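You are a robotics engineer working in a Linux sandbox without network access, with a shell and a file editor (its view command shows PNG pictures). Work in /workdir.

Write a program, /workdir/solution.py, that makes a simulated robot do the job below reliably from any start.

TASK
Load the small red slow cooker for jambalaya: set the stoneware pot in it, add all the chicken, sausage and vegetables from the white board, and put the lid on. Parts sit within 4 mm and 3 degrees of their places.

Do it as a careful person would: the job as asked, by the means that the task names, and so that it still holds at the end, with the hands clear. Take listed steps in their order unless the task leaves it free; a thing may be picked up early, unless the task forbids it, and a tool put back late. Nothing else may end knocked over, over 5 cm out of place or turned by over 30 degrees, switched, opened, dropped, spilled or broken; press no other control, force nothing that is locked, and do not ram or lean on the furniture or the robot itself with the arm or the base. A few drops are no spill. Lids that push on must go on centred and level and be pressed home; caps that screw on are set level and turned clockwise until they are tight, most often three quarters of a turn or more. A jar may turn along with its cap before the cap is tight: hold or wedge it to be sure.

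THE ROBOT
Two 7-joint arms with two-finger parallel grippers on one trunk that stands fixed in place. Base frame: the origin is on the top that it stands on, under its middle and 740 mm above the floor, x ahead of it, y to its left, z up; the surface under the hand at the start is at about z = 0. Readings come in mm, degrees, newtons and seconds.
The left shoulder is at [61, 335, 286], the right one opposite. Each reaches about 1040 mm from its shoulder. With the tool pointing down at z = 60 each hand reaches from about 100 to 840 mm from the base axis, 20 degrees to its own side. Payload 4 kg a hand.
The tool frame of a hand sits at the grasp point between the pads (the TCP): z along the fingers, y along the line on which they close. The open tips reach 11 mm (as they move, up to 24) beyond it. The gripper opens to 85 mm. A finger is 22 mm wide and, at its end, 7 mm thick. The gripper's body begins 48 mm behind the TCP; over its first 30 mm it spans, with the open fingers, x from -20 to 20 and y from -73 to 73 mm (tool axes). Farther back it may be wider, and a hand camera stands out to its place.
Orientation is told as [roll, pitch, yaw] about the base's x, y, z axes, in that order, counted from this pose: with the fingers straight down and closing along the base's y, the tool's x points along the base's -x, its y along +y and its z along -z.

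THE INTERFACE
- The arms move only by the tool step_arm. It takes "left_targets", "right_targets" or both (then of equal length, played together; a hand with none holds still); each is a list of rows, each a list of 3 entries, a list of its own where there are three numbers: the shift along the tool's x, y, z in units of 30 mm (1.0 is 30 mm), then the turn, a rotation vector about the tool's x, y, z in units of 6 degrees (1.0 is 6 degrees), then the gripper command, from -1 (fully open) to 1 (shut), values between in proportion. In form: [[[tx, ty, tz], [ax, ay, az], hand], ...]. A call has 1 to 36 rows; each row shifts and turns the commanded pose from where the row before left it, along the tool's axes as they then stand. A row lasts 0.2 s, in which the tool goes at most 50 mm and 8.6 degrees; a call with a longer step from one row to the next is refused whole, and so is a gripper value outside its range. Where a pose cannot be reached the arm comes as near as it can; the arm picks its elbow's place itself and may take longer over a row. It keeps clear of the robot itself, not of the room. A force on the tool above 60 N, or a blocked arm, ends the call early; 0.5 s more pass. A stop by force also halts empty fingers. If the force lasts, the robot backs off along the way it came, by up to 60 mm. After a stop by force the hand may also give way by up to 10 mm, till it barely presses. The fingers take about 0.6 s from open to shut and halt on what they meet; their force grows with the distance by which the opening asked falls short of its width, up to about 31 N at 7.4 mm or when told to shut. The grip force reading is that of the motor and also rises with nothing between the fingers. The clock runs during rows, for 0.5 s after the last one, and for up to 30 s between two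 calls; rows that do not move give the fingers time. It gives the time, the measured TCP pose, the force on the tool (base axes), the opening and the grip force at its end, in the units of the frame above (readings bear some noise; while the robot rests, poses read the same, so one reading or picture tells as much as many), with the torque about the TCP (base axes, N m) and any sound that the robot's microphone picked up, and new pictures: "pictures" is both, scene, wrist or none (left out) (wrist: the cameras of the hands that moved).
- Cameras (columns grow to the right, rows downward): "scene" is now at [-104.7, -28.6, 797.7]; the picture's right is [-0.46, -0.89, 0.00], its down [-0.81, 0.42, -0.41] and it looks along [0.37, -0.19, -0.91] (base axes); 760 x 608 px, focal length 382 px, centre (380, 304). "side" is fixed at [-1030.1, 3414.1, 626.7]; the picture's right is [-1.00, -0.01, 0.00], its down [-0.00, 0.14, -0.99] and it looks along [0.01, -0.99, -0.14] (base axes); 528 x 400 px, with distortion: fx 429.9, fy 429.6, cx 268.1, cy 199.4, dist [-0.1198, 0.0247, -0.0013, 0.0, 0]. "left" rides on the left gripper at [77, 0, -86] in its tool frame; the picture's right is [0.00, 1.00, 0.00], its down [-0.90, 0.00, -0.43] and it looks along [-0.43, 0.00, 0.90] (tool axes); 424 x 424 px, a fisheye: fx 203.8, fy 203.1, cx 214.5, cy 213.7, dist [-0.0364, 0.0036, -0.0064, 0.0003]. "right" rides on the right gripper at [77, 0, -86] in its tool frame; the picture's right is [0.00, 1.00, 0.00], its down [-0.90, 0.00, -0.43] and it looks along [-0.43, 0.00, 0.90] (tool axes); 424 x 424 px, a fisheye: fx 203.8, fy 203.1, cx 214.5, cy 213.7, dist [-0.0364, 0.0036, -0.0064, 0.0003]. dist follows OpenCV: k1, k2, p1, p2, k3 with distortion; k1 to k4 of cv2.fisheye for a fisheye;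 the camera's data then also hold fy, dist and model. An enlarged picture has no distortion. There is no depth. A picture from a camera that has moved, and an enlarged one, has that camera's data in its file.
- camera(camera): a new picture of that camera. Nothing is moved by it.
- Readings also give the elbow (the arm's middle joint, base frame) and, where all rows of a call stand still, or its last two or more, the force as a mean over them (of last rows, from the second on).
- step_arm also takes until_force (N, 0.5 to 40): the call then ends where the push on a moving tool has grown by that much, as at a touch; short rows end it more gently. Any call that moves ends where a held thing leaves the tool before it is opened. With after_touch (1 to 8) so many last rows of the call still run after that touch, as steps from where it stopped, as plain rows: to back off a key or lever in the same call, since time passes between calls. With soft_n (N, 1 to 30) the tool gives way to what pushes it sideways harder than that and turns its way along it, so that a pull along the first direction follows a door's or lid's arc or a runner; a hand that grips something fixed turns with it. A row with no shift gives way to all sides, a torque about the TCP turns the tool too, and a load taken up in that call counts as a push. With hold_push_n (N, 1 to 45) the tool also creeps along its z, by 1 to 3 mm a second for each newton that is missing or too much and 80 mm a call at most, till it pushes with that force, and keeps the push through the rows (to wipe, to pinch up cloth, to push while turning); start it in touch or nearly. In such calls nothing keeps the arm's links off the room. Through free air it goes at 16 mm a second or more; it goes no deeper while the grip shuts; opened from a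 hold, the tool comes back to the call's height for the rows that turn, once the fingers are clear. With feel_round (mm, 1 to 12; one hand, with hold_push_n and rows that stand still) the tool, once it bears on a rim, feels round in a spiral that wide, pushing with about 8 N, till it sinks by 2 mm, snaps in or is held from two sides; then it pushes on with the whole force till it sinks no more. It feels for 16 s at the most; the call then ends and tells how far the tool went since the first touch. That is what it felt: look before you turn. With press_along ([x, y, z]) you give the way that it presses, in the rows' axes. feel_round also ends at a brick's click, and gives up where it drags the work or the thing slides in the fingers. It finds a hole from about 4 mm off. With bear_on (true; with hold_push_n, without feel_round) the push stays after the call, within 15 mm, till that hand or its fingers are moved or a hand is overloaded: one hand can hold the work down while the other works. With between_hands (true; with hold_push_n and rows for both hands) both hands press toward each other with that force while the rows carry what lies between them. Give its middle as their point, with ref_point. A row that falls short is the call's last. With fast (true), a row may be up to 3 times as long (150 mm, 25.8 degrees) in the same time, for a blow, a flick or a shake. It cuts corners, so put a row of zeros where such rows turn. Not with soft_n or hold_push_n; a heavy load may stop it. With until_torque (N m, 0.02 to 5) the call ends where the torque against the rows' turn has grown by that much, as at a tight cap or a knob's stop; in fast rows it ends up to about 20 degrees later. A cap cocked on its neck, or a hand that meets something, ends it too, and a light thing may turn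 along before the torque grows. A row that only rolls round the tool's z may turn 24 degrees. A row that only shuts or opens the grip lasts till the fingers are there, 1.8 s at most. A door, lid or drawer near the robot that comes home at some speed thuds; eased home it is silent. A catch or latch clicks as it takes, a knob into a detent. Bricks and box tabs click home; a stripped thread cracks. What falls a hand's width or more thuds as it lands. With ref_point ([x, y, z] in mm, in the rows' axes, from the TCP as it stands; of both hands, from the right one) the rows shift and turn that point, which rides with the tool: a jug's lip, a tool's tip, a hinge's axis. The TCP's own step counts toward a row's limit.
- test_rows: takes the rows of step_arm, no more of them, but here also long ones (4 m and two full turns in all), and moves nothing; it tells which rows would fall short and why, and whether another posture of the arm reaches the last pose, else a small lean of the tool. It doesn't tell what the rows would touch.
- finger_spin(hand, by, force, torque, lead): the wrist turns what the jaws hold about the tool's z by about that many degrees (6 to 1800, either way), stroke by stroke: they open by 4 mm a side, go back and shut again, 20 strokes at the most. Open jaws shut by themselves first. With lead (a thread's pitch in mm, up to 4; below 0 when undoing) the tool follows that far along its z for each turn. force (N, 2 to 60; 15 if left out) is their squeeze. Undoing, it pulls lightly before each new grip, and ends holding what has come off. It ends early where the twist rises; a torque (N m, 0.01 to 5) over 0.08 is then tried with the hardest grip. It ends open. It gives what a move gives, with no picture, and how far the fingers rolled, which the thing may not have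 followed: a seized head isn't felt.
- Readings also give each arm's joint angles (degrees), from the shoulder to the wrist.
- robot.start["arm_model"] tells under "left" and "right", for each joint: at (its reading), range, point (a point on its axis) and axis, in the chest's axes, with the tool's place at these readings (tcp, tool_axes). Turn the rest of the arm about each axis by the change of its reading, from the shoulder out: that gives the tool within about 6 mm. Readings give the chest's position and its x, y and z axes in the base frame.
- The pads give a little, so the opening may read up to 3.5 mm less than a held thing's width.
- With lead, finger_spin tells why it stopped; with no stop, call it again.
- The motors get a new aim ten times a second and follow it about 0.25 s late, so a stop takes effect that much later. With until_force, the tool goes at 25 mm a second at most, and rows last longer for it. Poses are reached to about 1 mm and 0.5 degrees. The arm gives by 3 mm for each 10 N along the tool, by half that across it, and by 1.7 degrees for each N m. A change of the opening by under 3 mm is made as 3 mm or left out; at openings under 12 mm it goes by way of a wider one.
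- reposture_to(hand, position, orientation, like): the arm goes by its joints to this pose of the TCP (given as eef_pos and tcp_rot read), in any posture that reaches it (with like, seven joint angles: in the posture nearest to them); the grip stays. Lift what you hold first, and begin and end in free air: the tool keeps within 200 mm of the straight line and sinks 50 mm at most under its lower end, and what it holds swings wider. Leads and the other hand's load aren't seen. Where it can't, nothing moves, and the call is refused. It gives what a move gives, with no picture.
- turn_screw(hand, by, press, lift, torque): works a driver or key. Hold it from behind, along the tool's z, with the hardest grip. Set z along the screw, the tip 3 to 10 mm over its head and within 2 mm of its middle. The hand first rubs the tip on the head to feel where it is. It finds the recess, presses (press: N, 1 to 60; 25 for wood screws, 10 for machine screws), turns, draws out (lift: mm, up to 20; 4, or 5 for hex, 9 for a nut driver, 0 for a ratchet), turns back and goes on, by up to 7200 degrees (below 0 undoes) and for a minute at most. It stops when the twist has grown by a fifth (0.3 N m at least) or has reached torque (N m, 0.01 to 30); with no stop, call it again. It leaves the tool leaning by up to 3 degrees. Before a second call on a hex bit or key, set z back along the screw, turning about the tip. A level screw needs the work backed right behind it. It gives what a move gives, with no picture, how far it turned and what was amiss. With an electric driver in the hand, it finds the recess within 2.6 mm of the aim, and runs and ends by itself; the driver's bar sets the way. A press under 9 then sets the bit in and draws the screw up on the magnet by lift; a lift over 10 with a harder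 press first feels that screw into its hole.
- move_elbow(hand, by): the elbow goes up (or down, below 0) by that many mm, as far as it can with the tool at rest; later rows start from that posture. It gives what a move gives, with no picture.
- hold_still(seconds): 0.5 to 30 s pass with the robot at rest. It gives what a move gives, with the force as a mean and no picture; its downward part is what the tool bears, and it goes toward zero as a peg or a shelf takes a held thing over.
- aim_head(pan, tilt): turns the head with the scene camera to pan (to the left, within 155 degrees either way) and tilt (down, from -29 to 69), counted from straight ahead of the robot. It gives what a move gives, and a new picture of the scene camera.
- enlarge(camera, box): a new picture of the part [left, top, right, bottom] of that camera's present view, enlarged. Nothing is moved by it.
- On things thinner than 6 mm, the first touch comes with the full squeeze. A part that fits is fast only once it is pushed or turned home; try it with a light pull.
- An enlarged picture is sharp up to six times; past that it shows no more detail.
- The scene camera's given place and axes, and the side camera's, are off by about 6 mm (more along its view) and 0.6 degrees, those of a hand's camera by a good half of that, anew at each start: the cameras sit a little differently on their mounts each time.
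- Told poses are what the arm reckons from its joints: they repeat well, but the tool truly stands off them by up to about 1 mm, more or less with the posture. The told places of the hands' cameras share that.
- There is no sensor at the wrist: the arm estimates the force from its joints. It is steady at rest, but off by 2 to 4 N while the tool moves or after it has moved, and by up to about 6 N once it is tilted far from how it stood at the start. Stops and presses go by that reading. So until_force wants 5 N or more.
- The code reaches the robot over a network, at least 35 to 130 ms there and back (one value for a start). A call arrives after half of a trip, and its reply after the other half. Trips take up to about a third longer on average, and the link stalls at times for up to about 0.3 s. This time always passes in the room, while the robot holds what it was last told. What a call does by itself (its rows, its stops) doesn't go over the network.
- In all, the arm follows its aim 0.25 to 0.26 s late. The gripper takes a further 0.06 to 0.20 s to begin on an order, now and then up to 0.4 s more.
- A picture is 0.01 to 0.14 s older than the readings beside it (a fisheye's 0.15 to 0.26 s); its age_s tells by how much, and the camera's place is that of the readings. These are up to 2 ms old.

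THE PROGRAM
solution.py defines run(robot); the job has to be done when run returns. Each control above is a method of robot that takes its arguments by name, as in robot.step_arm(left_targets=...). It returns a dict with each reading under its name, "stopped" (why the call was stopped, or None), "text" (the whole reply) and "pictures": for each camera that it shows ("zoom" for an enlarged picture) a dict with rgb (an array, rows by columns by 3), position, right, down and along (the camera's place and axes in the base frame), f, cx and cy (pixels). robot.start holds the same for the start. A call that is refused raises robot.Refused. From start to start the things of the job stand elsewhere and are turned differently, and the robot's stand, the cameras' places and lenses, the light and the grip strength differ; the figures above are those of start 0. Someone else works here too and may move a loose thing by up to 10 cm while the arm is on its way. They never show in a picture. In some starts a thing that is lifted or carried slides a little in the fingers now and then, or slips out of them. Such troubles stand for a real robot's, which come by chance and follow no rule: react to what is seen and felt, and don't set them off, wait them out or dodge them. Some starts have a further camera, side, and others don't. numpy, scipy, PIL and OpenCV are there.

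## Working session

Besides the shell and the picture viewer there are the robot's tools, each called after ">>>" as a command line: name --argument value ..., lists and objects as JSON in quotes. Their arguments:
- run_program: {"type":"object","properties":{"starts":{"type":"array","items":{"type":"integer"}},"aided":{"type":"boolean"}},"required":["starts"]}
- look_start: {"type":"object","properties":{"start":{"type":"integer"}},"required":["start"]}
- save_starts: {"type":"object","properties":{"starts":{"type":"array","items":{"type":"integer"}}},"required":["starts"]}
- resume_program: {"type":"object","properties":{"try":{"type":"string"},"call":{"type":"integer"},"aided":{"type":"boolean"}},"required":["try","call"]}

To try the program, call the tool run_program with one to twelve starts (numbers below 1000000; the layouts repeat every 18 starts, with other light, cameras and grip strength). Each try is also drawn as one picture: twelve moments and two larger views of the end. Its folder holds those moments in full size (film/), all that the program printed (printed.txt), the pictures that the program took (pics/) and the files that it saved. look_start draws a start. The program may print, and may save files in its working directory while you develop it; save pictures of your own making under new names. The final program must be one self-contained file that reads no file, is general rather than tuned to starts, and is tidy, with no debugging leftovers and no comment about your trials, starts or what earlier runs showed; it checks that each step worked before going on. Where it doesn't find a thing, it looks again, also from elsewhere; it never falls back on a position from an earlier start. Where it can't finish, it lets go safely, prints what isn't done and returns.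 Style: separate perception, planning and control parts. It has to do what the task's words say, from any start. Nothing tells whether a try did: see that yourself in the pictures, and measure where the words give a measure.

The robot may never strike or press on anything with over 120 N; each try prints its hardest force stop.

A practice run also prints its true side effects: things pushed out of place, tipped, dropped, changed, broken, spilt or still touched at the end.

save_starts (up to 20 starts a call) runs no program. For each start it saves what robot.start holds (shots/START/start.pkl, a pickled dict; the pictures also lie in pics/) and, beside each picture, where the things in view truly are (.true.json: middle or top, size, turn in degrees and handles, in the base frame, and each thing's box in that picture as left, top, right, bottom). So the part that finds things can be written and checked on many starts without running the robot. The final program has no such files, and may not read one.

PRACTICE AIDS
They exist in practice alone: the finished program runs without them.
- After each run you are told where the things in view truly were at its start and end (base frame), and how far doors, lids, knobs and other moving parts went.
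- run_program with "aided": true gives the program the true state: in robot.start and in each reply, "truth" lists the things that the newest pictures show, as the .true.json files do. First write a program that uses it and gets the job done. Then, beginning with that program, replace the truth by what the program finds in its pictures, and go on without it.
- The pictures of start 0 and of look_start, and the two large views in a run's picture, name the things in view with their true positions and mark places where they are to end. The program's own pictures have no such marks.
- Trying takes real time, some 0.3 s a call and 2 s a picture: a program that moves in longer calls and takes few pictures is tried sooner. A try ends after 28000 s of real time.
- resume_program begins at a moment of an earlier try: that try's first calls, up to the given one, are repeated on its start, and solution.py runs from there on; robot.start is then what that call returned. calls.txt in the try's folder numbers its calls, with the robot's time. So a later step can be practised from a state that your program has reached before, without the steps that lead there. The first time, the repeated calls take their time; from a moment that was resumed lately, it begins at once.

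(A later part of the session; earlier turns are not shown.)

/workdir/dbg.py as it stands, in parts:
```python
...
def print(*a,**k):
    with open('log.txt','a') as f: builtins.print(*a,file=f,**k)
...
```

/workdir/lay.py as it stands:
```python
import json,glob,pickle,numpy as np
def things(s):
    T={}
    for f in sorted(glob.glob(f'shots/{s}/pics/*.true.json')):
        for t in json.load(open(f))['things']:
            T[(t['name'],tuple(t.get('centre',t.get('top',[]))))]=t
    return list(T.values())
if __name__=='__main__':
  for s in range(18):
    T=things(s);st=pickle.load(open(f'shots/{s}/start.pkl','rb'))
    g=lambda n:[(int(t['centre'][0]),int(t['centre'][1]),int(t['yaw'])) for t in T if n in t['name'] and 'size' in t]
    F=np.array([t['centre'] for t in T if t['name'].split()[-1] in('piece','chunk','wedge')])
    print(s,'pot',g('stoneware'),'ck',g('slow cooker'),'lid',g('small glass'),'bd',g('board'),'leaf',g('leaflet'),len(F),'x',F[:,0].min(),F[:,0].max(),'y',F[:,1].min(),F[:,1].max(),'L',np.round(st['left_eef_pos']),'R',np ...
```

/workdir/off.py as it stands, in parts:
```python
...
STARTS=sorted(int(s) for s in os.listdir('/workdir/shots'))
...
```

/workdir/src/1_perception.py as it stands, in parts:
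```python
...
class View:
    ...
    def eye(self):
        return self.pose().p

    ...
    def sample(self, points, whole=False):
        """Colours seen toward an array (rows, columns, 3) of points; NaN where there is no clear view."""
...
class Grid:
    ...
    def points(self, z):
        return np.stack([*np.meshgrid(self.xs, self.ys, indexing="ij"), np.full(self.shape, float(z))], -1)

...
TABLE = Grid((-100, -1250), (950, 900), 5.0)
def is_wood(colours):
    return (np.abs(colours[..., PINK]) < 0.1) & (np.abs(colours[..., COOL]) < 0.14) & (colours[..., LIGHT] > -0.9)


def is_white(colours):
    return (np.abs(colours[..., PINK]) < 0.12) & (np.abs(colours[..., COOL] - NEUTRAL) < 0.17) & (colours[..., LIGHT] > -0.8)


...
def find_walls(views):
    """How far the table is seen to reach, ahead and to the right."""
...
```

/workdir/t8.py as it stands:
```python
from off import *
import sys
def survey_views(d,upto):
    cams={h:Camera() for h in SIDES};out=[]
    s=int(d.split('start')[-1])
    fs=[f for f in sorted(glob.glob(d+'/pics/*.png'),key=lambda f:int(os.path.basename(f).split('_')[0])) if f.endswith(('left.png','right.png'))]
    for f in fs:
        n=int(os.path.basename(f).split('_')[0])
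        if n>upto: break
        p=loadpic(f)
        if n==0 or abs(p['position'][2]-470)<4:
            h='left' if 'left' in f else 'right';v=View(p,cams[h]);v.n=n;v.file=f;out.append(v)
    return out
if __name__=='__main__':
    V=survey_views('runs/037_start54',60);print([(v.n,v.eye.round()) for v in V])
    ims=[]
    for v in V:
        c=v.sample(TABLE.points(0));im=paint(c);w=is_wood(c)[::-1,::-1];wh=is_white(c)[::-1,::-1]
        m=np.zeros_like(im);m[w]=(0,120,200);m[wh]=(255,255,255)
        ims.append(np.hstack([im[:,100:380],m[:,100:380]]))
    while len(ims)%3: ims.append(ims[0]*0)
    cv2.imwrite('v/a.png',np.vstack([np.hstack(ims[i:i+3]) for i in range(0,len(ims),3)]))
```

```bash
cd /workdir && cat src/4_task.py
```

```text
# ---------------------------------------------------------------------------
# The job
# ---------------------------------------------------------------------------

class Worker:
    """Both arms and what is known of the scene: gets the hands about, and finds and measures things."""

    def __init__(self, robot):
        self.link = Link(robot)
        self.arms = [Arm(self.link, side) for side in SIDES]
        self.overviews = [View(robot.start["pictures"][arm.side], arm.camera) for arm in self.arms]
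        self.scene = Scene(find_walls(self.overviews))
        self.parked, self.calibrated = set(), set()
        self.main, self.surveys = self.arms[1], []

    def other(self, arm):
        return self.arms[1 - self.arms.index(arm)]

    @staticmethod
    def yaws_across(arm, place):
        """Yaws of a hand at this place from which the wrist can make half a turn."""
        return bearing(place - arm.kin.shoulder) + np.arange(60, 121, 15)

    def fixtures(self):
        return Obstacles(self.scene, [arm.kin.column() for arm in self.arms])

    def planner(self, arm, without=None, balls=(), opening=None):
        other = self.other(arm)
        body = np.vstack([other.kin.column()] + [part[0] for part in other.kin.balls(other.q[None], other.opening)])
        obstacles = Obstacles(self.scene, [body + Kinematics.GUARD, *balls], without)
        return Planner(arm.kin, obstacles, opening or arm.opening)

    def plan_to(self, arm, poses, costs=0.0, safe=SAFE_HEIGHT):
        routes = [[pose] for pose in poses]
        return self.planner(arm).choose(arm.q, routes, costs + np.zeros(len(poses)), wanted=30.0, safe=safe)

    def begin(self, arm, plan):
        """Brings the hand to the first pose of a plan."""
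        if plan is None:
            raise Failure("there is no free way for the arm")
        self.parked.discard(arm)
        arm.sync()
        trouble = arm.approach(plan)
        if trouble or plan.score<3: show(arm,f'  begin path {len(plan.path)} score {plan.score:.1f} {trouble}')  #D
        if trouble:
            raise Failure(f"the {arm.side} arm was stopped ({trouble})")

    def park(self, arm):
        """Folds the arm up on its own side."""
        if arm not in self.parked:
            azimuths = np.sign(arm.kin.shoulder[1]) * np.arange(0, 91, 10.0)
            poses = [Pose(at_height(arm.kin.shoulder + 290 * heading(a), 330), pointing_down(a + 180))
                     for a in azimuths]
            with contextlib.suppress(Failure):
                self.begin(arm, self.plan_to(arm, poses, -0.2 * np.abs(azimuths), safe=330))
                self.parked.add(arm)

    def look_at(self, arm, target, distance, yaws=ALL_YAWS, leans=(0, 12, 25), safe=SAFE_HEIGHT):
        """A view of the target from as nearly straight above as can be; None if the arm can't get there."""
        self.park(self.other(arm))
        fixtures, plans = self.fixtures(), []
        for lean in leans:
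            poses = [pose for pose in look_poses(target, distance, lean, yaws)
                     if not lean or fixtures.in_sight(pose.p + pose.R @ CAMERA_AT, target + 10 * UP)]
            plan = poses and self.plan_to(arm, poses, 0.4 * lean, safe)
            plans += [plan] if plan else []
            if plan and plan.score > 8 - 0.4 * lean:
                break
        try:
            self.begin(arm, max(plans, key=lambda plan: plan.score, default=None))
        except Failure:
            return None
        return arm.look()

    def survey(self):
        """Looks the whole table over, from other places each time, and lists what is there."""
        scene, views = self.scene, []
        shift = (0, -110, 60, -50)[len(self.surveys) % 4]
        xs, y = [170 + 0.4 * shift, 420 + 0.4 * shift], 330.0 + shift
        while True:
            for x in xs:
                view = self.look_at(self.arms[int(y < -60)], np.array([x, y, 0]), 470, leans=(0,), safe=330)
                views += [view] if view else []
            scene.walls = find_walls(self.overviews + views)
            last = scene.walls[1] + 180
            if y < last + 60:
                break
            xs, y = xs[::-1], max(y - 230, last)
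        self.surveys.append(views)
        self.overviews += views
        scene.leaflets = find_leaflets(self.overviews, scene.walls[0])
        scene.find_vessels(views)
        if scene.cooker:
            pieces = [piece for view in views for piece in self.sightings(view, Grid.around(view.eye, 360, 2.0))]
            scene.food = []
            scene.note(sorted((p for p in pieces if p.slant < 36), key=lambda p: -p.slant))
        report(self)  #D

    def sightings(self, view, grid):
        fixtures = self.fixtures()
        return [piece for piece in find_pieces(view, grid, self.scene.cooker)
                if fixtures.in_the_open(piece.centre) and fixtures.in_sight(view.eye, piece.centre)]

    def look_round(self, arm, yaw):
        """Traces the cooker's rim from above its middle, from two sides and from above again, turned round."""
        top, circles = self.scene.cooker.centre + COOKER_RIM.z * UP, []
        across, aside = self.yaws_across(arm, top), 110 * heading(yaw)
        stations = ((0, 225, across), (aside, 285, ALL_YAWS), (-aside, 285, ALL_YAWS), (0, 225, across + 180))
        for shift, distance, yaws in stations:
            view = self.look_at(arm, top + shift, distance, yaws, leans=(0,))
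            circle = view and find_circle(view, COOKER_RIM, near=top)
            if circle:
                top = circle.centre
                circles.append(circle)
        return circles

    def measure_cooker(self, arm):
        """Places the cooker and its handles, and calibrates the arm's camera on it."""
        cooker = self.scene.cooker
        guess = rough_yaw(self.surveys[-1], cooker.centre, COOKER_RIM, COOKER_HANDLES)
        for yaw in (guess, guess + 90):
            circles = self.look_round(arm, yaw)
            foot = calibrate(arm.camera, circles, COOKER_RIM, cooker.centre) if len(circles) > 1 else None
            if foot is None:
                raise Failure("the views of the cooker don't agree")
            self.calibrated.add(arm)
            cooker.centre, cooker.yaw = foot, find_yaw([c.view for c in circles], foot, COOKER_RIM, COOKER_HANDLES)
            check(self,'cooker',cooker)  #D
            if cooker.yaw is not None:
                return
        raise Failure("the cooker's handles don't show")

    def measure_pot(self, arm):
        """Looks down at the pot, from farther off if it isn't seen at once."""
        for distance in (245, 330, 245):
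            known = self.scene.pot
            view = self.look_at(arm, known.centre + POT_TOP * UP, distance)
            pot = view and find_pot(view, known.centre)
            if pot:
                self.scene.place_pot(pot)
                check(self,'pot',pot)  #D
                if level_distance(pot.centre, known.centre) < 25 and pot.yaw is not None:
                    return
        raise Failure("the pot is not seen")

    def persist(self, step, tries):
        """Runs step(number of the try); after a failure it looks the table over and starts anew."""
        for number in range(tries - 1):
            try:
                return step(number)
            except Failure:
                print('FAILED',step.__name__,sys.exc_info()[1])  #D
                self.survey()
        return step(tries - 1)


class PotSetting:
    """Sets the pot into the cooker, centred and with its lugs over the cooker's handles."""

    def __init__(self, worker):
        self.worker, self.scene = worker, worker.scene

    def put_in(self, tries):
        if not (self.scene.cooker and self.scene.pot):
            raise Failure("the cooker or the pot is not found")
        arm = min(self.worker.arms, key=lambda arm: level_distance(arm.kin.shoulder, self.scene.pot.centre))
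        if not self.scene.pot_is_in:
            self.worker.main = arm
            self.worker.measure_cooker(arm)
            self.worker.measure_pot(arm)
            self.carry(arm, recheck=tries < 3)
        self.worker.measure_pot(self.worker.main)

    def carry(self, arm, recheck):
        pot, cooker = self.scene.pot, self.scene.cooker
        arm.grip(50)
        plan = self.worker.planner(arm, without=pot).choose(arm.q, *pot_routes(pot, cooker), fingers=False)
        self.worker.begin(arm, plan)
        before, grip, *aloft, lowest = plan.route[:9]
        print('pot plan',round(plan.score,1),'aside',round(wrap(bearing(grip.p-pot.centre)-pot.yaw,180)))  #D
        if recheck and not stands_there(arm.look(), POT_RIM, pot):
            raise Failure("the pot is not where it was seen")
        if arm.feel(grip, speed=25) > 3 or not 15 < arm.grip(0, 4) < 25:
            arm.let_go(50, before)
            raise Failure("the pot's rim is not gripped")
        show(arm,f'pot grip {arm.reading("grasp_force")}')  #D
        passed, trouble = [], None
        while aloft and not trouble:
            passed.append(aloft.pop(0))
            trouble = arm.move(passed[-1], speed=60, spin=18)
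            print('   carry',arm.width,arm.reading('force'))  #D
            if not trouble and not 15 < arm.width < 25:
                trouble = "the pot sags in the fingers"
        show(arm,'pot over')  #D
        if not trouble and recheck and not stands_there(arm.look(), COOKER_RIM, cooker):
            trouble = "the cooker is not where it was seen"
        if not trouble and arm.feel(lowest.shifted(-12 * UP), slack=22, force=8) > 22:
            trouble = "the pot doesn't go into the cooker"
        if not arm.holds:
            arm.let_go(50, backed(arm.aim, 80))
            raise Failure("the pot has slipped from the fingers")
        if trouble:
            arm.move(*passed[::-1], speed=60, spin=18)
            arm.feel(grip.shifted(-3 * UP), slack=12)
            arm.let_go(50, backed(arm.aim, 90))
            raise Failure(trouble)
        tilted, opened, leaned, clear, away = pot_release(Pose(arm.aim.p, lowest.R))
        arm.move(tilted, speed=10, spin=4, rest=2)
        arm.move(opened, speed=10, opening=34, rest=2)
        arm.move(leaned, clear, speed=8, spin=5)
        arm.move(away, speed=60)
        self.scene.pot = Vessel(cooker.centre + POT_SEAT * UP, cooker.yaw)

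    def is_true(self, tolerance):
        pot, cooker = self.scene.pot, self.scene.cooker
        print('align',round(level_distance(pot.centre, cooker.centre),1),round(wrap(pot.yaw - cooker.yaw, 180),1))  #D
        return (level_distance(pot.centre, cooker.centre) < 2.0 * tolerance
                and abs(wrap(pot.yaw - cooker.yaw, 180)) < 1.3 * tolerance)

    def align(self):
        """Slides the seated pot by a lug till it sits true."""
        if self.scene.cooker.yaw is None:
            raise Failure("the cooker's handles are hidden under the pot")
        arm = self.worker.main
        for tolerance in (1.0, 1.0, 1.0, 1.3, 1.3):
            if self.is_true(tolerance):
                return
            arm.grip(66)
            routes = lug_routes(self.scene.pot, self.scene.cooker)
            plan = self.worker.planner(arm, without=self.scene.pot).choose(arm.q, *routes, fingers=False)
            self.worker.begin(arm, plan)
            _, pinch, *slide, _ = plan.route
            if arm.feel(pinch) < 3 and 36 < arm.grip(0, 3) < 50:
                arm.move(*slide, speed=12, spin=6, rest=2)
            arm.let_go(66, backed(arm.aim, 60))
            self.worker.measure_pot(arm)
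        if not self.is_true(1.8):
            raise Failure("the pot doesn't stay true in the cooker")


class FoodAdding:
    """Brings the food into the pot, piece by piece in the recipe's order."""

    TRIES = 6
    SQUEEZE = 4.5  # how far the fingers are asked past the first touch

    def __init__(self, worker):
        self.worker, self.scene = worker, worker.scene
        self.added, self.tried, self.grips = [], [], []

    def add_all(self):
        for kind, count in RECIPE.items():
            self.add_listed([kind])
            for _ in range(2):
                if self.added.count(kind) < count:
                    self.worker.survey()
                    self.add_listed([kind])
        for _ in range(3):
            count = len(self.added)
            self.worker.survey()
            self.add_listed(list(RECIPE))
            if len(self.added) == count:
                break
        if len(self.added) < sum(RECIPE.values()) and self.scene.food:
            raise Failure("a piece of food can't be picked up")

    def tries_at(self, piece):
        return sum(level_distance(piece.centre, place) < 25 for place in self.tried)

    def add_listed(self, kinds):
        while len(self.tried) < 10 * self.TRIES:
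            pieces = [p for p in self.scene.food if p.kind in kinds and self.tries_at(p) < self.TRIES]
            if not pieces:
                return
            piece = min(pieces, key=lambda p: (kinds.index(p.kind), p.centre[1]))
            tries = self.tries_at(piece)
            self.tried.append(piece.centre)
            with contextlib.suppress(Failure):
                self.add(piece, kinds, tries)

    def add(self, piece, kinds, tries):
        arm = self.arms_for(piece)[-1 if tries in (3, 4) else 0]
        print('piece',piece.kind,piece.centre,arm.side,'tries',tries,'t',arm.link.latest['time_s'])  #D
        if arm not in self.worker.calibrated:
            self.calibrate_on(arm, piece)
        piece = self.inspect(arm, piece, tries)
        if piece is None or piece.kind not in kinds:
            print('  not confirmed',piece and piece.kind)  #D
            return
        route = self.pick(arm, piece, tries)
        try:
            self.drop(arm)
            self.added.append(piece.kind)
        finally:
            if arm.holds:
                self.put_back(arm, piece, route)

    def arms_for(self, piece):
        """The arms that reach the pot, best first: the one that set it, unless the other is clearly better placed."""
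        grips = [route[1] for route in piece_routes(piece, (0, -25, 25), (0,))[0]]
        drops = [route[1] for route in drop_routes(self.scene.pot, np.zeros((0, 3)))[0]]

        def merit(arm):
            postures = arm.kin.postures(grips, rolls=(-30, 0, 30))[0]
            obstacles = Obstacles(self.scene, [self.worker.other(arm).kin.column() + Kinematics.GUARD])
            room = Planner(arm.kin, obstacles, 50).room(postures).max() if len(postures) else -np.inf
            return np.clip(room, -20, 20) + 10 * arm.kin.reaches(drops).mean() + 6 * (arm is self.worker.main)

        able = [arm for arm in self.worker.arms if arm.kin.reaches(hover_poses(self.scene.pot)).mean() > 0.3]
        return sorted(able or self.worker.arms, key=merit, reverse=True)

    def calibrate_on(self, arm, piece):
        """Centres the arm's camera by two looks at a piece, if the arm can take them."""
        across, seen = self.worker.yaws_across(arm, piece.centre), []
        for yaws in (across, across + 180):
            view = self.worker.look_at(arm, piece.centre, 220, yaws, leans=(0,))
            near = self.worker.sightings(view, Grid.around(piece.centre, 70, 1.25)) if view else []
            seen += [p for p in near if level_distance(p.centre, piece.centre) < 18][:1]
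        if len(seen) == 2 and level_distance(seen[0].centre, seen[1].centre) < 18:
            centre_camera(arm.camera, *seen)
            self.worker.calibrated.add(arm)

    def inspect(self, arm, piece, tries):
        """Looks closely at a listed piece and renews the list around it. Returns its new sighting, or None."""
        yaws = [yaw + 135 * tries for yaw in range(-90, 91, 30)] if tries else ALL_YAWS
        view = self.worker.look_at(arm, piece.centre, 220, yaws)
        if view is None:
            raise Failure("the piece can't be looked at")
        seen = self.worker.sightings(view, Grid.around(piece.centre, 170, 1.25))
        seen.sort(key=lambda p: -level_distance(p.centre, piece.centre))
        self.scene.food.remove(piece)
        self.scene.note([p for p in seen if level_distance(p.centre, piece.centre) < 135])
        return seen[-1] if seen and level_distance(seen[-1].centre, piece.centre) < 20 else None

    def plan_pick(self, arm, piece):
        """The best way to take the piece, upright if there is room, and its width there. Grips that failed are shunned."""
        neighbours = [np.array([(*p.centre, FOOD_R)]) for p in self.scene.food if p is not piece]
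        planner, choices = self.worker.planner(arm, balls=neighbours), []
        shunned = [bearing(grip.R[:, 1]) - 90 for grip in self.grips if level_distance(grip.p, piece.centre) < 25]
        for pitches, rolls in (((0,), (0,)), ((-24, -12, 12, 24), (0,)), ((-42, -30, 0, 30, 42), (-10, 0, 10))):
            routes, costs, widths = piece_routes(piece, pitches, rolls, shunned)
            plan = planner.choose(arm.q, routes, costs, wanted=12.0)
            choices += [(plan, widths[plan.index])] if plan else []
            if plan and plan.score > 4:
                break
        if not choices:
            raise Failure("there is no free way to the piece")
        return max(choices, key=lambda choice: choice[0].score)

    def pick(self, arm, piece, tries):
        arm.grip(50)
        plan, width = self.plan_pick(arm, piece)
        before, grip, lifted, away = plan.route
        self.grips.append(grip)
        self.worker.begin(arm, plan)
        print('  grasp',piece.centre,'slant',round(piece.slant),'score',round(plan.score,1),'width',round(width),'tcp',grip.p,'lean',round(np.degrees(np.arccos(min(1,-grip.R[2,2])))));check(self.worker,'piece',piece)  #D
        if tries < 2:
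            seen = find_pieces(arm.look(), Grid.around(piece.centre, 70, 1.25), self.scene.cooker)
            if not any(level_distance(p.centre, piece.centre) < 14 for p in seen):
                raise Failure("the piece is not where it was seen")
        opening = max(width + 18, arm.opening)
        arm.move(backed(grip, 36), speed=100, opening=opening)
        short = arm.feel(grip, speed=25, force=6)
        if short > 8:
            arm.move(before, speed=80)
            raise Failure("the fingers don't get down beside the piece")
        if short > 0.1:
            arm.move(arm.aim.shifted(3 * UP), speed=20)  # the tips come forward as they close
        tender = piece.kind == "tomato" and tries < 3  # it dents at once, so the first touch has to hold it
        if not arm.pinch(width, 0 if tender else self.SQUEEZE):
            arm.let_go(opening, before)
            raise Failure("the piece is not gripped")
        arm.move(lifted, away, speed=80)
        if not arm.holds:
            raise Failure("the piece has slipped from the fingers")
        self.scene.food.remove(piece)
        return plan.route

    def hover(self, arm):
        """Carries the piece over the middle of the pot. Returns the view from there."""
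        for recheck in (True, False):
            self.worker.begin(arm, self.worker.plan_to(arm, hover_poses(self.scene.pot)))
            view = arm.look()
            if not recheck or stands_there(view, POT_RIM, self.scene.pot):
                return view
            self.worker.measure_pot(arm)

    def drop(self, arm):
        contents = find_contents(self.hover(arm), self.scene.pot)
        opening = arm.width + 12
        routes = drop_routes(self.scene.pot, contents)
        plan = self.worker.planner(arm, opening=opening).choose(arm.q, *routes, wanted=10.0)
        self.worker.begin(arm, plan)
        above, low = plan.route
        held = arm.holds
        arm.move(backed(low, 25), speed=120)
        arm.feel(low, slack=25, speed=25, force=5)
        print('  drop',low.p-self.scene.pot.centre,'score',round(plan.score,1),'contents',len(contents),'w',arm.width,arm.reading('grasp_force'))  #D
        arm.let_go(opening, above)
        if not held:
            raise Failure("the piece has slipped from the fingers")

    def put_back(self, arm, piece, route):
        before, grip, lifted, away = route
        self.worker.begin(arm, self.worker.planner(arm).choose(arm.q, [[away, lifted]], [0.0]))
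        arm.move(lifted, grip.shifted(2 * UP), speed=60)
        arm.let_go(arm.width + 12, before)
        self.scene.note([piece])


class LidClosing:
    """Lays the lid into the pot's recess."""

    def __init__(self, worker):
        self.worker, self.scene = worker, worker.scene

    def put_on(self, tries):
        if not self.scene.lid:
            raise Failure("the lid is not found")
        arm = self.worker.main
        self.worker.measure_pot(arm)
        self.measure(arm)
        self.carry(arm, recheck=tries < 3)
        view = self.measure(arm)
        pot = trace_circle(view, POT_RIM, self.scene.pot.centre)
        print('lid on',pot and self.scene.lid.centre-pot.centre)  #D
        if not pot or level_distance(pot.centre, self.scene.lid.centre) > 3.8:
            raise Failure("the lid is not in the middle of the pot")

    def measure(self, arm):
        """Looks down at the lid, on the table or on the pot. Returns the view."""
        known = self.scene.lid.centre
        view = self.worker.look_at(arm, known, 240)
        circle = view and (trace_circle(view, LID_BAND, known) if known[2] > POT_SEAT else find_lid(view, known))
        if not circle or circle.share < 0.3:
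            raise Failure("the lid is not seen")
        self.scene.lid = Vessel(at_height(circle.centre, known[2]))
        check(self.worker,'lid',self.scene.lid)  #D
        return view

    def carry(self, arm, recheck):
        lid, pot = self.scene.lid, self.scene.pot
        arm.grip(55)
        plan = self.worker.planner(arm, without=lid).choose(arm.q, *lid_routes(lid, pot))
        self.worker.begin(arm, plan)
        before, grip, aloft, over, seated = plan.route
        if recheck and not stands_there(arm.look(), LID_BAND if lid.centre[2] > POT_SEAT else LID_RIM, lid):
            raise Failure("the lid is not where it was seen")
        arm.move(backed(grip, 25), speed=100)
        if arm.feel(grip) > 4 or not 24 < arm.grip(0, 3) < 33:
            arm.let_go(55, before)
            raise Failure("the lid's knob is not gripped")
        trouble = arm.move(aloft, over, speed=90, spin=20)
        place = pot.centre + POT_LEDGE * UP
        if not trouble:
            band = trace_circle(arm.look(), LID_BAND, place + over.p - seated.p, reach=10)
            print('  in hand',band and (band.centre-place,band.share,band.radius))  #D
            if band and band.share > 0.3 and level_distance(band.centre, place) < 10:
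                seated = seated.shifted((place - band.centre) * [1, 1, 0])
            arm.move(Pose(at_height(seated.p, over.p[2]), seated.R), speed=20)
            if arm.feel(seated.shifted(-5 * UP), slack=9, speed=12, force=6) > 9.5:
                trouble = "the lid doesn't sink into the pot"
        if not arm.holds:
            arm.let_go(55, backed(arm.aim, 40))
            raise Failure("the lid has slipped from the fingers")
        if trouble:
            arm.move(Pose(at_height(arm.aim.p, aloft.p[2]), arm.aim.R), aloft, speed=90, spin=20)
            arm.feel(grip.shifted(-3 * UP), slack=12, speed=25)
            arm.let_go(55, before)
            raise Failure(trouble)
        arm.let_go(55, backed(seated, 60))
        self.scene.lid = Vessel(place)


def run(robot):
    worker = Worker(robot)
    pot, food, lid = PotSetting(worker), FoodAdding(worker), LidClosing(worker)
    undone = ["setting the pot in", "adding the food", "putting the lid on"]
    try:
        worker.survey()
        worker.persist(pot.put_in, 5)
        try:
            pot.align()
            undone.remove("setting the pot in")
        except Failure as failure:
            print(f"The pot may not sit true, as {failure}.")
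        food.add_all()
        undone.remove("adding the food")
        missing = sum(RECIPE.values()) - len(food.added)
        if missing > 0:
            print(f"{missing} piece(s) of the recipe were not seen going in, and none is left on the table.")
        worker.persist(lid.put_on, 5)
        undone.remove("putting the lid on")
    except (Failure, robot.Refused) as failure:
        print(f"Stopped, as {failure}.")
    for arm in worker.arms:
        worker.park(arm)
    print(f"Not done: {', '.join(undone)}." if undone else "The cooker is loaded.")
    print('end',worker.link.latest['time_s'],food.added)  #D
```

```bash
cd /workdir && ls runs/037_start54 runs/037_start54/pics | head -40; head -c 5000 runs/037_start54/log.txt; ls runs | tr '\n' ' '
```

```text
runs/037_start54:
calls.txt
film
film.png
log.txt
pics
printed.txt
solution.py

runs/037_start54/pics:
000_left.json
000_left.png
000_right.json
000_right.png
000_scene.json
000_scene.png
000_side.json
000_side.png
009_left.json
009_left.png
013_left.json
013_left.png
016_left.json
016_left.png
020_left.json
020_left.png
028_right.json
028_right.png
031_right.json
031_right.png
035_right.json
035_right.png
038_right.json
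038_right.png
042_right.json
042_right.png
045_right.json
045_right.png
049_right.json
049_right.png
SURVEY t 55.2 (730.0, -650.0) leaf [array([505.,  85., 505., 505.]), array([ 485., -634.,  455., -216.])] ('cooker', array([ 295.9, -189.7,    0. ])) ('pot', array([ 284.4, -475. ,    0. ])) ('lid', array([505.9, -50.2,   0. ]))
    11 celery(54,128) celery(88,37) chicken(308,-7) chicken(335,46) onion(421,143) pepper(224,125) sausage(248,172) sausage(393,201) sausage(152,104) tomato(244,-3) tomato(338,100)
  calib 4 [1.44, -2.23, 0.84, 0.09, -0.05, -0.03, 297.89, -189.8] [0.3, 0.45, 0.38, 0.28]
  yaw 90.0 [0.1 0.2]
  cooker [ 297.9 -189.8    0. ] 90.1 TRUE small red slow cooker err [-0.1  0.2] z [0.0, 118.0] yaw -90.0 tilt 0 yawerr 0.1
  pot circle (0.86, array([ 285.9, -476.3,   92.5]), 107.9)
  yaw 96.0 [0.5 0.4]
  pot [ 285.9 -476.3    0. ] 96.4 TRUE black stoneware pot err [-0.1 -0.3] z [0.0, 96.0] yaw -84.0 tilt 0 yawerr 0.4
pot plan 13.7 aside 70
  stands (0.11, array([-13.6,   1.9,  92.5]), 108.0)
FAILED put_in the pot is not where it was seen
SURVEY t 133.8 (790.0, -650.0) leaf [array([505.,  80., 505., 500.]), array([ 507., -759.,  463., -341.]), array([ 680., -409.,  710.,    9.])] ('cooker', array([ 297.9, -189.8,    0. ])) ('pot', array([ 235.1, -500.4,    0. ])) ('lid', array([505.9, -50.2,   0. ]))
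    19 celery(56,132) celery(86,34) chicken(536,-278) chicken(467,-279) chicken(536,-326) chicken(531,-226) chicken(152,105) chicken(338,49) chicken(311,-5) onion(425,148) pepper(228,127) sausage(657,-315) sausage(653,-260) sausage(566,-280) sausage(252,172) sausage(398,204) tomato(645,-288) tomato(243,-2) tomato(341,103)
  calib 4 [1.25, -2.06, 0.87, 0.16, -0.08, 0.03, 298.05, -189.56] [0.3, 0.49, 0.43, 0.27]
  yaw 90.0 [0.  0.1]
  cooker [ 298.1 -189.6    0. ] 90.1 TRUE small red slow cooker err [0.1 0.4] z [0.0, 118.0] yaw -90.0 tilt 0 yawerr 0.1
  pot circle (0.83, array([ 235.2, -500.6,   92.5]), 108.0)
  yaw 100.0 [-2.2 -2.3]
  pot [ 235.2 -500.6    0. ] 97.8 TRUE black stoneware pot err [0.2 0.4] z [0.0, 96.0] yaw -82.0 tilt 0 yawerr -0.2
pot plan 12.4 aside -38
  stands (0.29, array([-3. ,  0.7, 92.5]), 110.5)
  feel 0.0 None [0.  0.5 0.3]
pot grip 26.3 r 175.4 [279.5, -426.2, 63.4] [23.5, 0.3, 149.8] err [1.1 1.5] F [1.2, 1.1, 2.2] M [0.64, -0.65, 0.13] w 19.2 q [ 20  30  24 138  20  27 -47]
   carry 19.2 [ 0.2 -1.  -7.2]
   carry 19.2 [ 0.6 -0.3 -8.6]
   carry 19.2 [ 0.5 -1.6 -8.6]
   carry 19.2 [-0.4  0.5 -9.5]
   carry 19.2 [ 2.8 -1.9 -7.7]
   carry 19.2 [ 0.6 -1.  -8.8]
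pot over r 189.2 [351.3, -121.6, 213.5] [25.0, -0.1, 142.5] err [0.6 0.5] F [0.6, -1.0, -8.8] M [0.74, -0.54, -0.09] w 19.2 q [ 47  30  12  90   1  85 -74]
  stands (0.35, array([ -0.1,  -0.3, 116.5]), 114.1)
  feel 11.2 stopped in row 21 (right hand): the force on the tool changed by as mu [ 0.1 -0.8 -8.8]
  pot circle (0.79, array([ 298. , -189.1,  128.5]), 108.0)
  yaw 92.0 [-1.7 -1.3]
  pot [ 298.  -189.1   36. ] 90.5 TRUE black stoneware pot err [ 0.  -0.1] z [36.0, 132.0] yaw -89.0 tilt 0 yawerr -0.5
align 0.5 0.5
piece chicken [ 535.9 -326.    15. ] right tries 0 t 217.9
  not confirmed None
piece chicken [ 466.7 -278.8   15. ] right tries 0 t 222.2
  not confirmed None
piece chicken [ 533.1 -326.8   15. ] right tries 1 t 226.3
  not confirmed None
piece chicken [ 536.5 -278.1   15. ] right tries 0 t 230.1
  not confirmed sausage
piece chicken [ 531.2 -225.7   15. ] right tries 0 t 233.8
  begin path 0 score 0.0 None r 245.3 [516.4, -220.3, 120.3] [-0.1, -0.1, 90.2] err [1.1 0.2] F [-1.6, 0.5, 5.0] M [-0.04, -0.11, 0.03] w 50.0 q [ 32  35  29  98 -21  51 -84]
  grasp [ 515.9 -220.    15. ] slant 4 score 0.0 width 16 tcp [ 516.8 -220.    34.4] lean 0
  piece [ 515.9 -220.    15. ] None TRUE small glass lid err [  11.9 -174. ] z [0.0, 51.0] yaw -95.0 tilt 0
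FAILED piece the piece is not where it was seen
piece chicken [ 515.9 -220.    15. ] right tries 1 t 246.5
  not confirmed None
piece chicken [ 567.7 -222.3   15. ] right tries 0 t 250.2
  not confirmed None
piece chicken [ 527.5 -197.6   15. ] right tries 0 t 254.0
  not confirmed None
piece chicken [ 560.3 -235.3   15. ] right tries 1 t 257.8
  not confirmed None
piece chicken [311.2  -4.9  15. ] right tries 0 t 261.5
  grasp [305.8   0.5  15. ] slant 2 score 9.2 width 31 tcp [305.9   0.4  34.4] lean 0
  piece [305.8   0.5  15. ] None TRUE chicken piece err [-1.2 -0.5] z [8.0, 33.0] yaw -146.0 tilt 0
  feel 0.0 None [-0.3 -0.5  0.7]
   pinch 31.5 31.4 0.4
   pinch 31.1 31.4 0.2
   pinch 30.7 30.7 0.6
   pinch 28.3 28.9 1.5
   deep 24.4 27.8 13.6
  stands (0.37, array([ 2.7,  1.5, 92.5]), 107.8)
  feel 0.0 None [ 0.  -0.8  1.2]
  drop [38.1 22.  56.9] score 24.7 contents 0 w 27.8 13.1
piece chicken [332.7  55.3  15. ] right tries 0 t 329.3
  grasp [332.   52.7  15. ] slant 1 score 8.7 width 33 tcp [331.4  52.5  34.4] lean 0
  piece [332.   52.7  15. ] None TRUE chicken piece err [-1.  -0.3] z [8.0, 33.0] yaw -175.0 tilt 0
  feel 0.0 None [-1.1 -1.   1.1]
   pinch 37.3 37.7 0.7
   pinch 36.9 37.7 0.5
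   pinch 36.5 37.4 1.4
   deep 32.9 35.9 9.7
  stands (0.42, ar002_start0 003_start0 004_start5 005_start5 006_start5 007_start5 008_start5 011_start18 011_start34 012_start11 012_start13 012_start19 012_start20 012_start21 012_start24 012_start26 012_start32 012_start35 012_start40 013_start0 013_start17 013_start5 014_start5 015_start16 015_start17 015_start5 015_start7 016_start7 017_start7 018_start7 019_start7 020_start0 020_start1 020_start2 020_start3 020_start4 020_start6 020_start7 020_start8 021_start16 022_start16 023_start16 024_start10 024_start4 024_start8 024_start9 025_start1 025_start11 025_start12 025_start13 025_start14 025_start15 025_start3 026_start14 027_start14 028_start14 029_start14 029_start32 029_start50 029_start68 030_start14 030_start50 031_start14 032_start14 032_start50 033_start14 033_start32 034_start1 034_start10 034_start14 035_start1 035_start14 035_start9 036_start11 036_start13 036_start14 036_start56 037_start54 037_start55 037_start57 037_start58 037_start59 037_start74 
```

View /workdir/v/a.png

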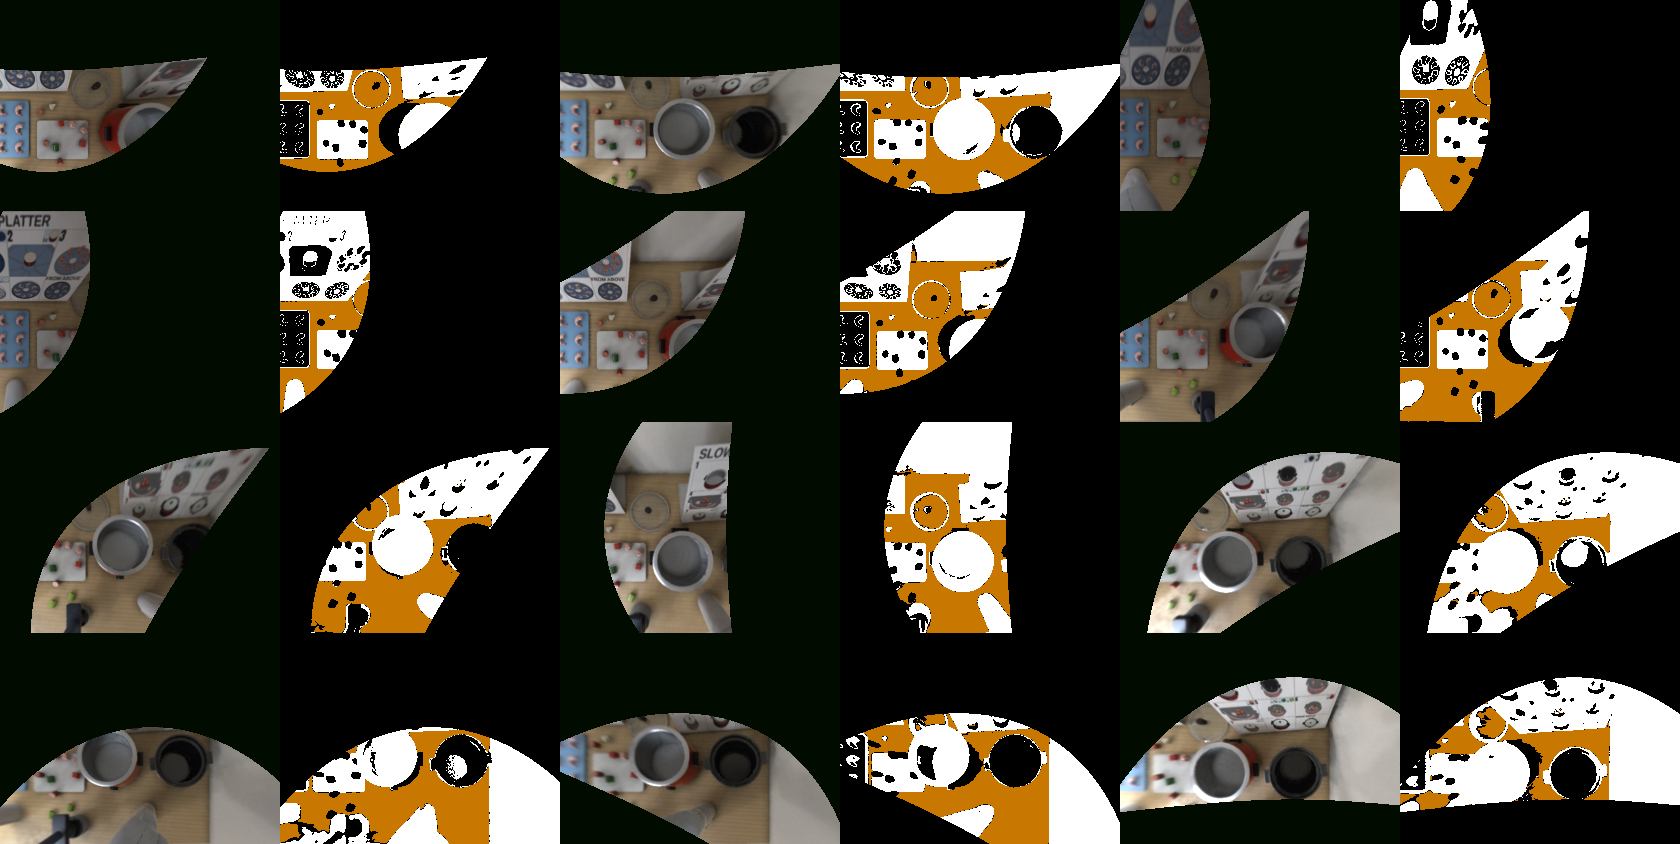

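```bash
cd /workdir && cat > t9.py <<'E'
from t8 import *
V=survey_views('runs/037_start54',140);print([(v.n,v.eye.round()) for v in V])
def ev(V):
    maps=np.array([v.sample(TABLE.points(0)) for v in V]);seen=np.isfinite(maps[...,0]).sum(0)
    w=is_wood(maps).sum(0);e=is_white(maps).sum(0)/np.maximum(seen,1)
    a=np.dstack([e*255*(w==0),np.minimum(w*60,255),(w>0)*255]).astype(np.uint8)
    b=np.dstack([e*255]*3).astype(np.uint8)
    return cv2.resize(np.hstack([a[::-1,::-1][:,60:400],b[::-1,::-1][:,60:400]]),None,fx=2,fy=2,interpolation=cv2.INTER_NEAREST)
cv2.imwrite('v/a.png',np.vstack([ev(V[:12]),ev(V)]))
for v in V: print(v.n,find_walls([v]))
E
python t9.py
```

```text
[(0, array([352., 168., 390.])), (0, array([ 282., -115.,  448.])), (9, array([171., 330., 470.])), (13, array([421., 330., 469.])), (16, array([420., 100., 470.])), (20, array([171., 100., 469.])), (28, array([ 170., -129.,  470.])), (31, array([ 421., -130.,  471.])), (35, array([ 420., -360.,  471.])), (38, array([ 170., -360.,  470.])), (42, array([ 169., -470.,  471.])), (45, array([ 420., -470.,  471.])), (77, array([126., 220., 470.])), (81, array([377., 220., 470.])), (84, array([376., -10., 470.])), (88, array([126., -10., 470.])), (94, array([ 127., -240.,  470.])), (98, array([ 376., -240.,  470.])), (102, array([ 375., -470.,  471.])), (105, array([ 126., -470.,  471.]))]
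0 (np.float64(695.0), np.float64(-470.0))
0 (np.float64(695.0), np.float64(-650.0))
9 (np.float64(700.0), np.float64(-45.0))
13 (np.float64(700.0), np.float64(-35.0))
16 (np.float64(700.0), np.float64(-315.0))
20 (np.float64(700.0), np.float64(-330.0))
28 (np.float64(615.0), np.float64(-645.0))
31 (np.float64(695.0), np.float64(-650.0))
35 (np.float64(570.0), np.float64(-645.0))
38 (np.float64(465.0), np.float64(-640.0))
42 (np.float64(490.0), np.float64(-640.0))
45 (np.float64(565.0), np.float64(-645.0))
77 (np.float64(705.0), np.float64(-155.0))
81 (np.float64(700.0), np.float64(-90.0))
84 (np.float64(700.0), np.float64(-305.0))
88 (np.float64(790.0), np.float64(-590.0))
94 (np.float64(735.0), np.float64(-650.0))
98 (np.float64(690.0), np.float64(-655.0))
102 (np.float64(485.0), np.float64(-645.0))
105 (np.float64(435.0), np.float64(-645.0))
```

View /workdir/v/a.png

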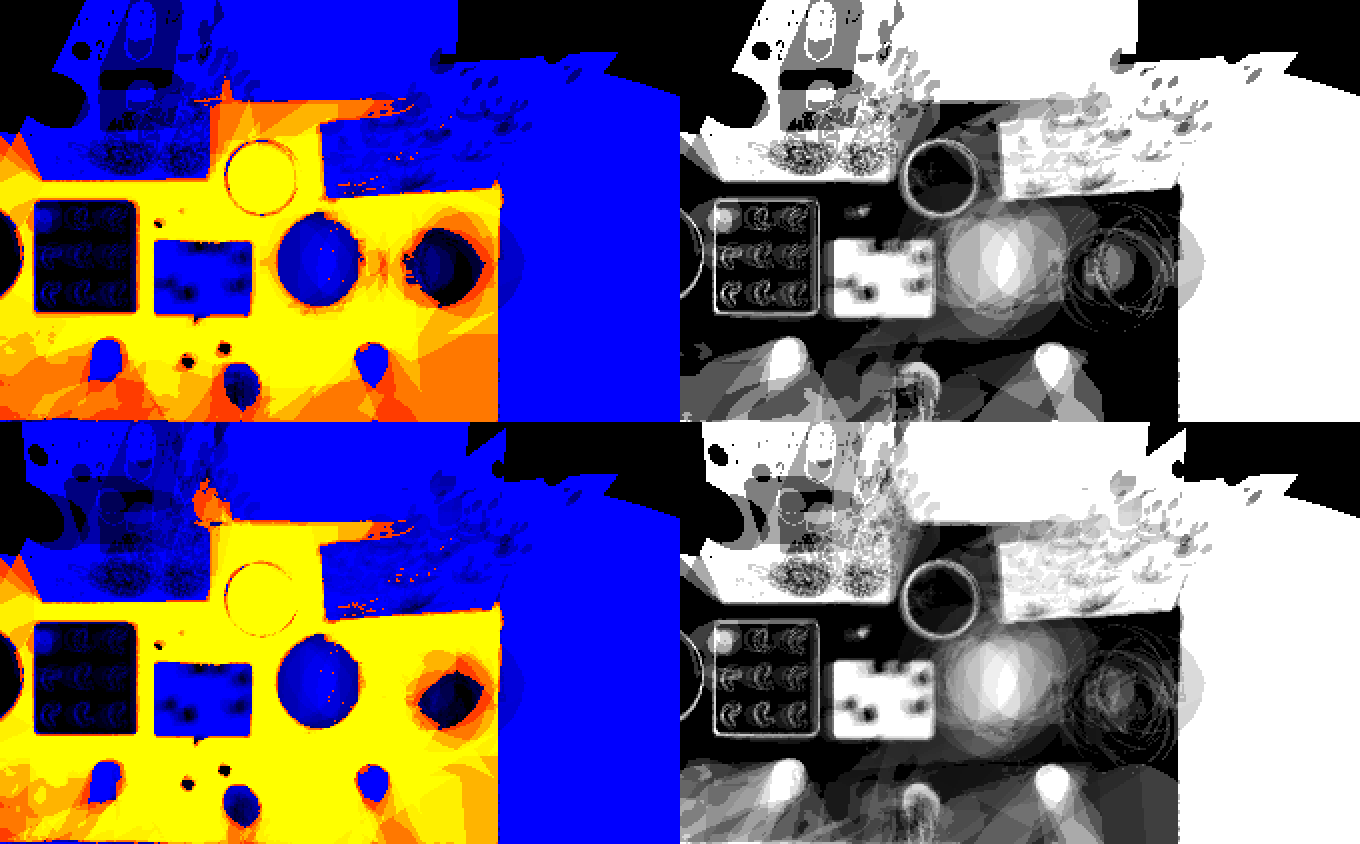

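```bash
cd /workdir && cat runs/037_start54/printed.txt | cut -c1-400 | head -20; grep -n '!' runs/037_start54/log.txt | cut -c1-330 | head -12; python - <<'E'
from off import *
print(STARTS)
for s in STARTS:
    T=[t for t in things(s) if 'size' in t]
    print(s,[(t['name'][:14],np.round(t['centre'][:2]).tolist(),t['yaw']) for t in T if 'leaflet' in t['name'] or 'cooker' in t['name']])
E
```

```text
86:    ! 244 step_arm stopped in row 28 (right hand): the force on the tool passed its limit at 71 N (the readings are from after the stop); the commanded pose is now the measured one
100:    ! 264 step_arm stopped in row 3 (right hand): the force on the tool passed its limit at 81 N (the readings are from after the stop); the commanded pose is now the measured one
104:    ! 273 step_arm stopped in row 17 (right hand): the force on the tool passed its limit at 74 N (the readings are from after the stop); the commanded pose is now the measured one
108:    ! 277 reposture_to stopped (left hand): the force on the tool passed its limit at 60 N (the readings are from after the stop); the commanded pose is now the measured one
112:    ! 278 reposture_to stopped (left hand): the force on the tool passed its limit at 60 N (the readings are from after the stop); the commanded pose is now the measured one
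116:    ! 284 step_arm stopped in row 3 (right hand): the force on the tool passed its limit at 83 N (the readings are from after the stop); the commanded pose is now the measured one
122:    ! 293 reposture_to the right forearm leant on something, up to 68 N | hardest press of base, trunk or arm so far: 63 N | stopped (right hand): the arm was blocked (forearm on something outside); the commanded pose is now the measured one
126:    ! 294 reposture_to hardest press of base, trunk or arm so far: 63 N
127:    ! 295 step_arm hardest press of base, trunk or arm so far: 63 N | stopped in row 3 (right hand): the force on the tool passed its limit at 74 N (the readings are from after the stop); the commanded pose is now the measured one
131:    ! 296 reposture_to hardest press of base, trunk or arm so far: 63 N | stopped (right hand): the arm was blocked (hand on something outside); the commanded pose is now the measured one
135:    ! 297 step_arm hardest press of base, trunk or arm so far: 63 N | stopped in row 5 (right hand): the arm was blocked (hand on something outside); the commanded pose is now the measured one
139:    ! 298 step_arm hardest press of base, trunk or arm so far: 63 N
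[0, 1, 2, 3, 4, 5, 6, 7, 8, 9, 10, 11, 12, 13, 14, 15, 16, 17, 18, 19, 20, 21, 22, 23, 24, 25, 26, 27, 28, 29, 30, 31, 32, 33, 34, 35, 36, 37, 38, 39, 40, 41, 42, 43, 44, 45, 46, 47, 48, 49, 50, 51, 52, 53, 70, 71, 88, 89]
0 [('small red slow', [306.0, -190.0], -90.0), ('jambalaya leaf', [561.0, -405.0], -86.0)]
1 [('small red slow', [356.0, -140.0], -90.0), ('jambalaya leaf', [634.0, -331.0], -90.0)]
2 [('small red slow', [304.0, -391.0], -83.0), ('shrimp platter', [642.0, 85.0], -90.0)]
3 [('small red slow', [264.0, -250.0], -86.0), ('jambalaya leaf', [579.0, -447.0], -85.0)]
4 [('small red slow', [356.0, -290.0], -90.0), ('jambalaya leaf', [642.0, -490.0], -90.0), ('shrimp platter', [642.0, 185.0], -90.0)]
5 [('small red slow', [354.0, -290.0], -90.0)]
6 [('small red slow', [306.0, -240.0], -90.0), ('shrimp platter', [592.0, 235.0], -90.0)]
7 [('small red slow', [356.0, -190.0], -90.0)]
8 [('small red slow', [356.0, -290.0], -90.0), ('shrimp platter', [642.0, 185.0], -90.0), ('jambalaya leaf', [606.0, -487.0], -93.0)]
9 [('small red slow', [356.0, -190.0], -90.0), ('jambalaya leaf', [634.0, -407.0], -91.0), ('shrimp platter', [642.0, 285.0], -90.0)]
10 [('small red slow', [356.0, -290.0], -90.0)]
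11 [('small red slow', [301.0, -284.0], -88.0), ('jambalaya leaf', [584.0, -493.0], -92.0), ('shrimp platter', [592.0, 185.0], -90.0)]
12 [('small red slow', [340.0, -136.0], -93.0)]
13 [('small red slow', [310.0, -291.0], -84.0), ('jambalaya leaf', [643.0, -478.0], -89.0)]
14 [('small red slow', [351.0, -252.0], -90.0), ('shrimp platter', [642.0, 235.0], -90.0)]
15 [('small red slow', [356.0, -190.0], -90.0), ('shrimp platter', [642.0, 285.0], -90.0)]
16 [('small red slow', [228.0, -102.0], 97.0)]
17 [('small red slow', [234.0, -592.0], -171.0), ('shrimp platter', [642.0, -115.0], -90.0)]
18 [('small red slow', [306.0, -190.0], -90.0), ('shrimp platter', [592.0, 285.0], -90.0)]
19 [('small red slow', [356.0, -140.0], -90.0), ('shrimp platter', [642.0, 335.0], -90.0)]
20 [('small red slow', [304.0, -392.0], -83.0), ('jambalaya leaf', [620.0, -619.0], -90.0), ('shrimp platter', [642.0, 85.0], -90.0)]
21 [('small red slow', [264.0, -250.0], -86.0), ('jambalaya leaf', [579.0, -447.0], -85.0)]
22 [('small red slow', [356.0, -290.0], -90.0), ('jambalaya leaf', [642.0, -490.0], -90.0), ('shrimp platter', [642.0, 185.0], -90.0)]
23 [('small red slow', [355.0, -290.0], -90.0), ('shrimp platter', [642.0, 185.0], -90.0), ('jambalaya leaf', [642.0, -476.0], -90.0)]
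24 [('small red slow', [306.0, -240.0], -90.0), ('jambalaya leaf', [586.0, -452.0], -94.0), ('shrimp platter', [592.0, 235.0], -90.0)]
25 [('small red slow', [356.0, -190.0], -90.0), ('shrimp platter', [642.0, 285.0], -90.0)]
26 [('small red slow', [356.0, -290.0], -90.0), ('jambalaya leaf', [606.0, -487.0], -93.0)]
27 [('small red slow', [356.0, -190.0], -90.0), ('jambalaya leaf', [634.0, -407.0], -91.0)]
28 [('small red slow', [356.0, -290.0], -90.0), ('shrimp platter', [642.0, 185.0], -90.0)]
29 [('small red slow', [300.0, -284.0], -88.0), ('shrimp platter', [592.0, 185.0], -90.0)]
30 [('small red slow', [340.0, -136.0], -93.0)]
31 [('small red slow', [310.0, -291.0], -84.0), ('jambalaya leaf', [643.0, -478.0], -89.0)]
32 [('small red slow', [351.0, -252.0], -90.0), ('shrimp platter', [642.0, 235.0], -90.0), ('jambalaya leaf', [642.0, -440.0], -90.0)]
33 [('small red slow', [356.0, -190.0], -90.0)]
34 [('small red slow', [228.0, -102.0], 97.0)]
35 [('small red slow', [234.0, -592.0], -171.0), ('shrimp platter', [642.0, -115.0], -90.0)]
36 [('small red slow', [306.0, -190.0], -90.0), ('shrimp platter', [592.0, 285.0], -90.0)]
37 [('small red slow', [356.0, -140.0], -90.0)]
38 [('small red slow', [304.0, -391.0], -83.0), ('shrimp platter', [642.0, 85.0], -90.0), ('jambalaya leaf', [621.0, -619.0], -90.0)]
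39 [('small red slow', [263.0, -250.0], -86.0), ('shrimp platter', [592.0, 235.0], -90.0), ('jambalaya leaf', [578.0, -447.0], -85.0)]
40 [('small red slow', [356.0, -290.0], -90.0), ('shrimp platter', [642.0, 185.0], -90.0)]
41 [('small red slow', [355.0, -290.0], -90.0), ('jambalaya leaf', [642.0, -476.0], -90.0)]
42 [('small red slow', [306.0, -240.0], -90.0), ('shrimp platter', [592.0, 235.0], -90.0)]
43 [('small red slow', [356.0, -190.0], -90.0)]
44 [('small red slow', [356.0, -290.0], -90.0), ('jambalaya leaf', [606.0, -487.0], -93.0)]
45 [('small red slow', [356.0, -190.0], -90.0), ('jambalaya leaf', [634.0, -407.0], -91.0)]
46 [('small red slow', [356.0, -290.0], -90.0), ('shrimp platter', [642.0, 185.0], -90.0)]
47 [('small red slow', [301.0, -284.0], -88.0), ('shrimp platter', [592.0, 185.0], -90.0), ('jambalaya leaf', [584.0, -493.0], -92.0)]
48 [('small red slow', [340.0, -137.0], -93.0), ('shrimp platter', [642.0, 335.0], -90.0)]
49 [('small red slow', [310.0, -291.0], -84.0), ('jambalaya leaf', [643.0, -478.0], -89.0)]
50 [('small red slow', [351.0, -252.0], -90.0), ('shrimp platter', [642.0, 235.0], -90.0)]
51 [('small red slow', [356.0, -190.0], -90.0)]
52 [('small red slow', [228.0, -102.0], 97.0)]
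53 [('small red slow', [234.0, -592.0], -171.0), ('shrimp platter', [642.0, -115.0], -90.0)]
70 [('small red slow', [228.0, -102.0], 97.0)]
71 [('small red slow', [234.0, -592.0], -171.0), ('shrimp platter', [642.0, -115.0], -90.0)]
88 [('small red slow', [228.0, -102.0], 97.0)]
89 [('small red slow', [235.0, -592.0], -171.0), ('shrimp platter', [642.0, -115.0], -90.0)]
```

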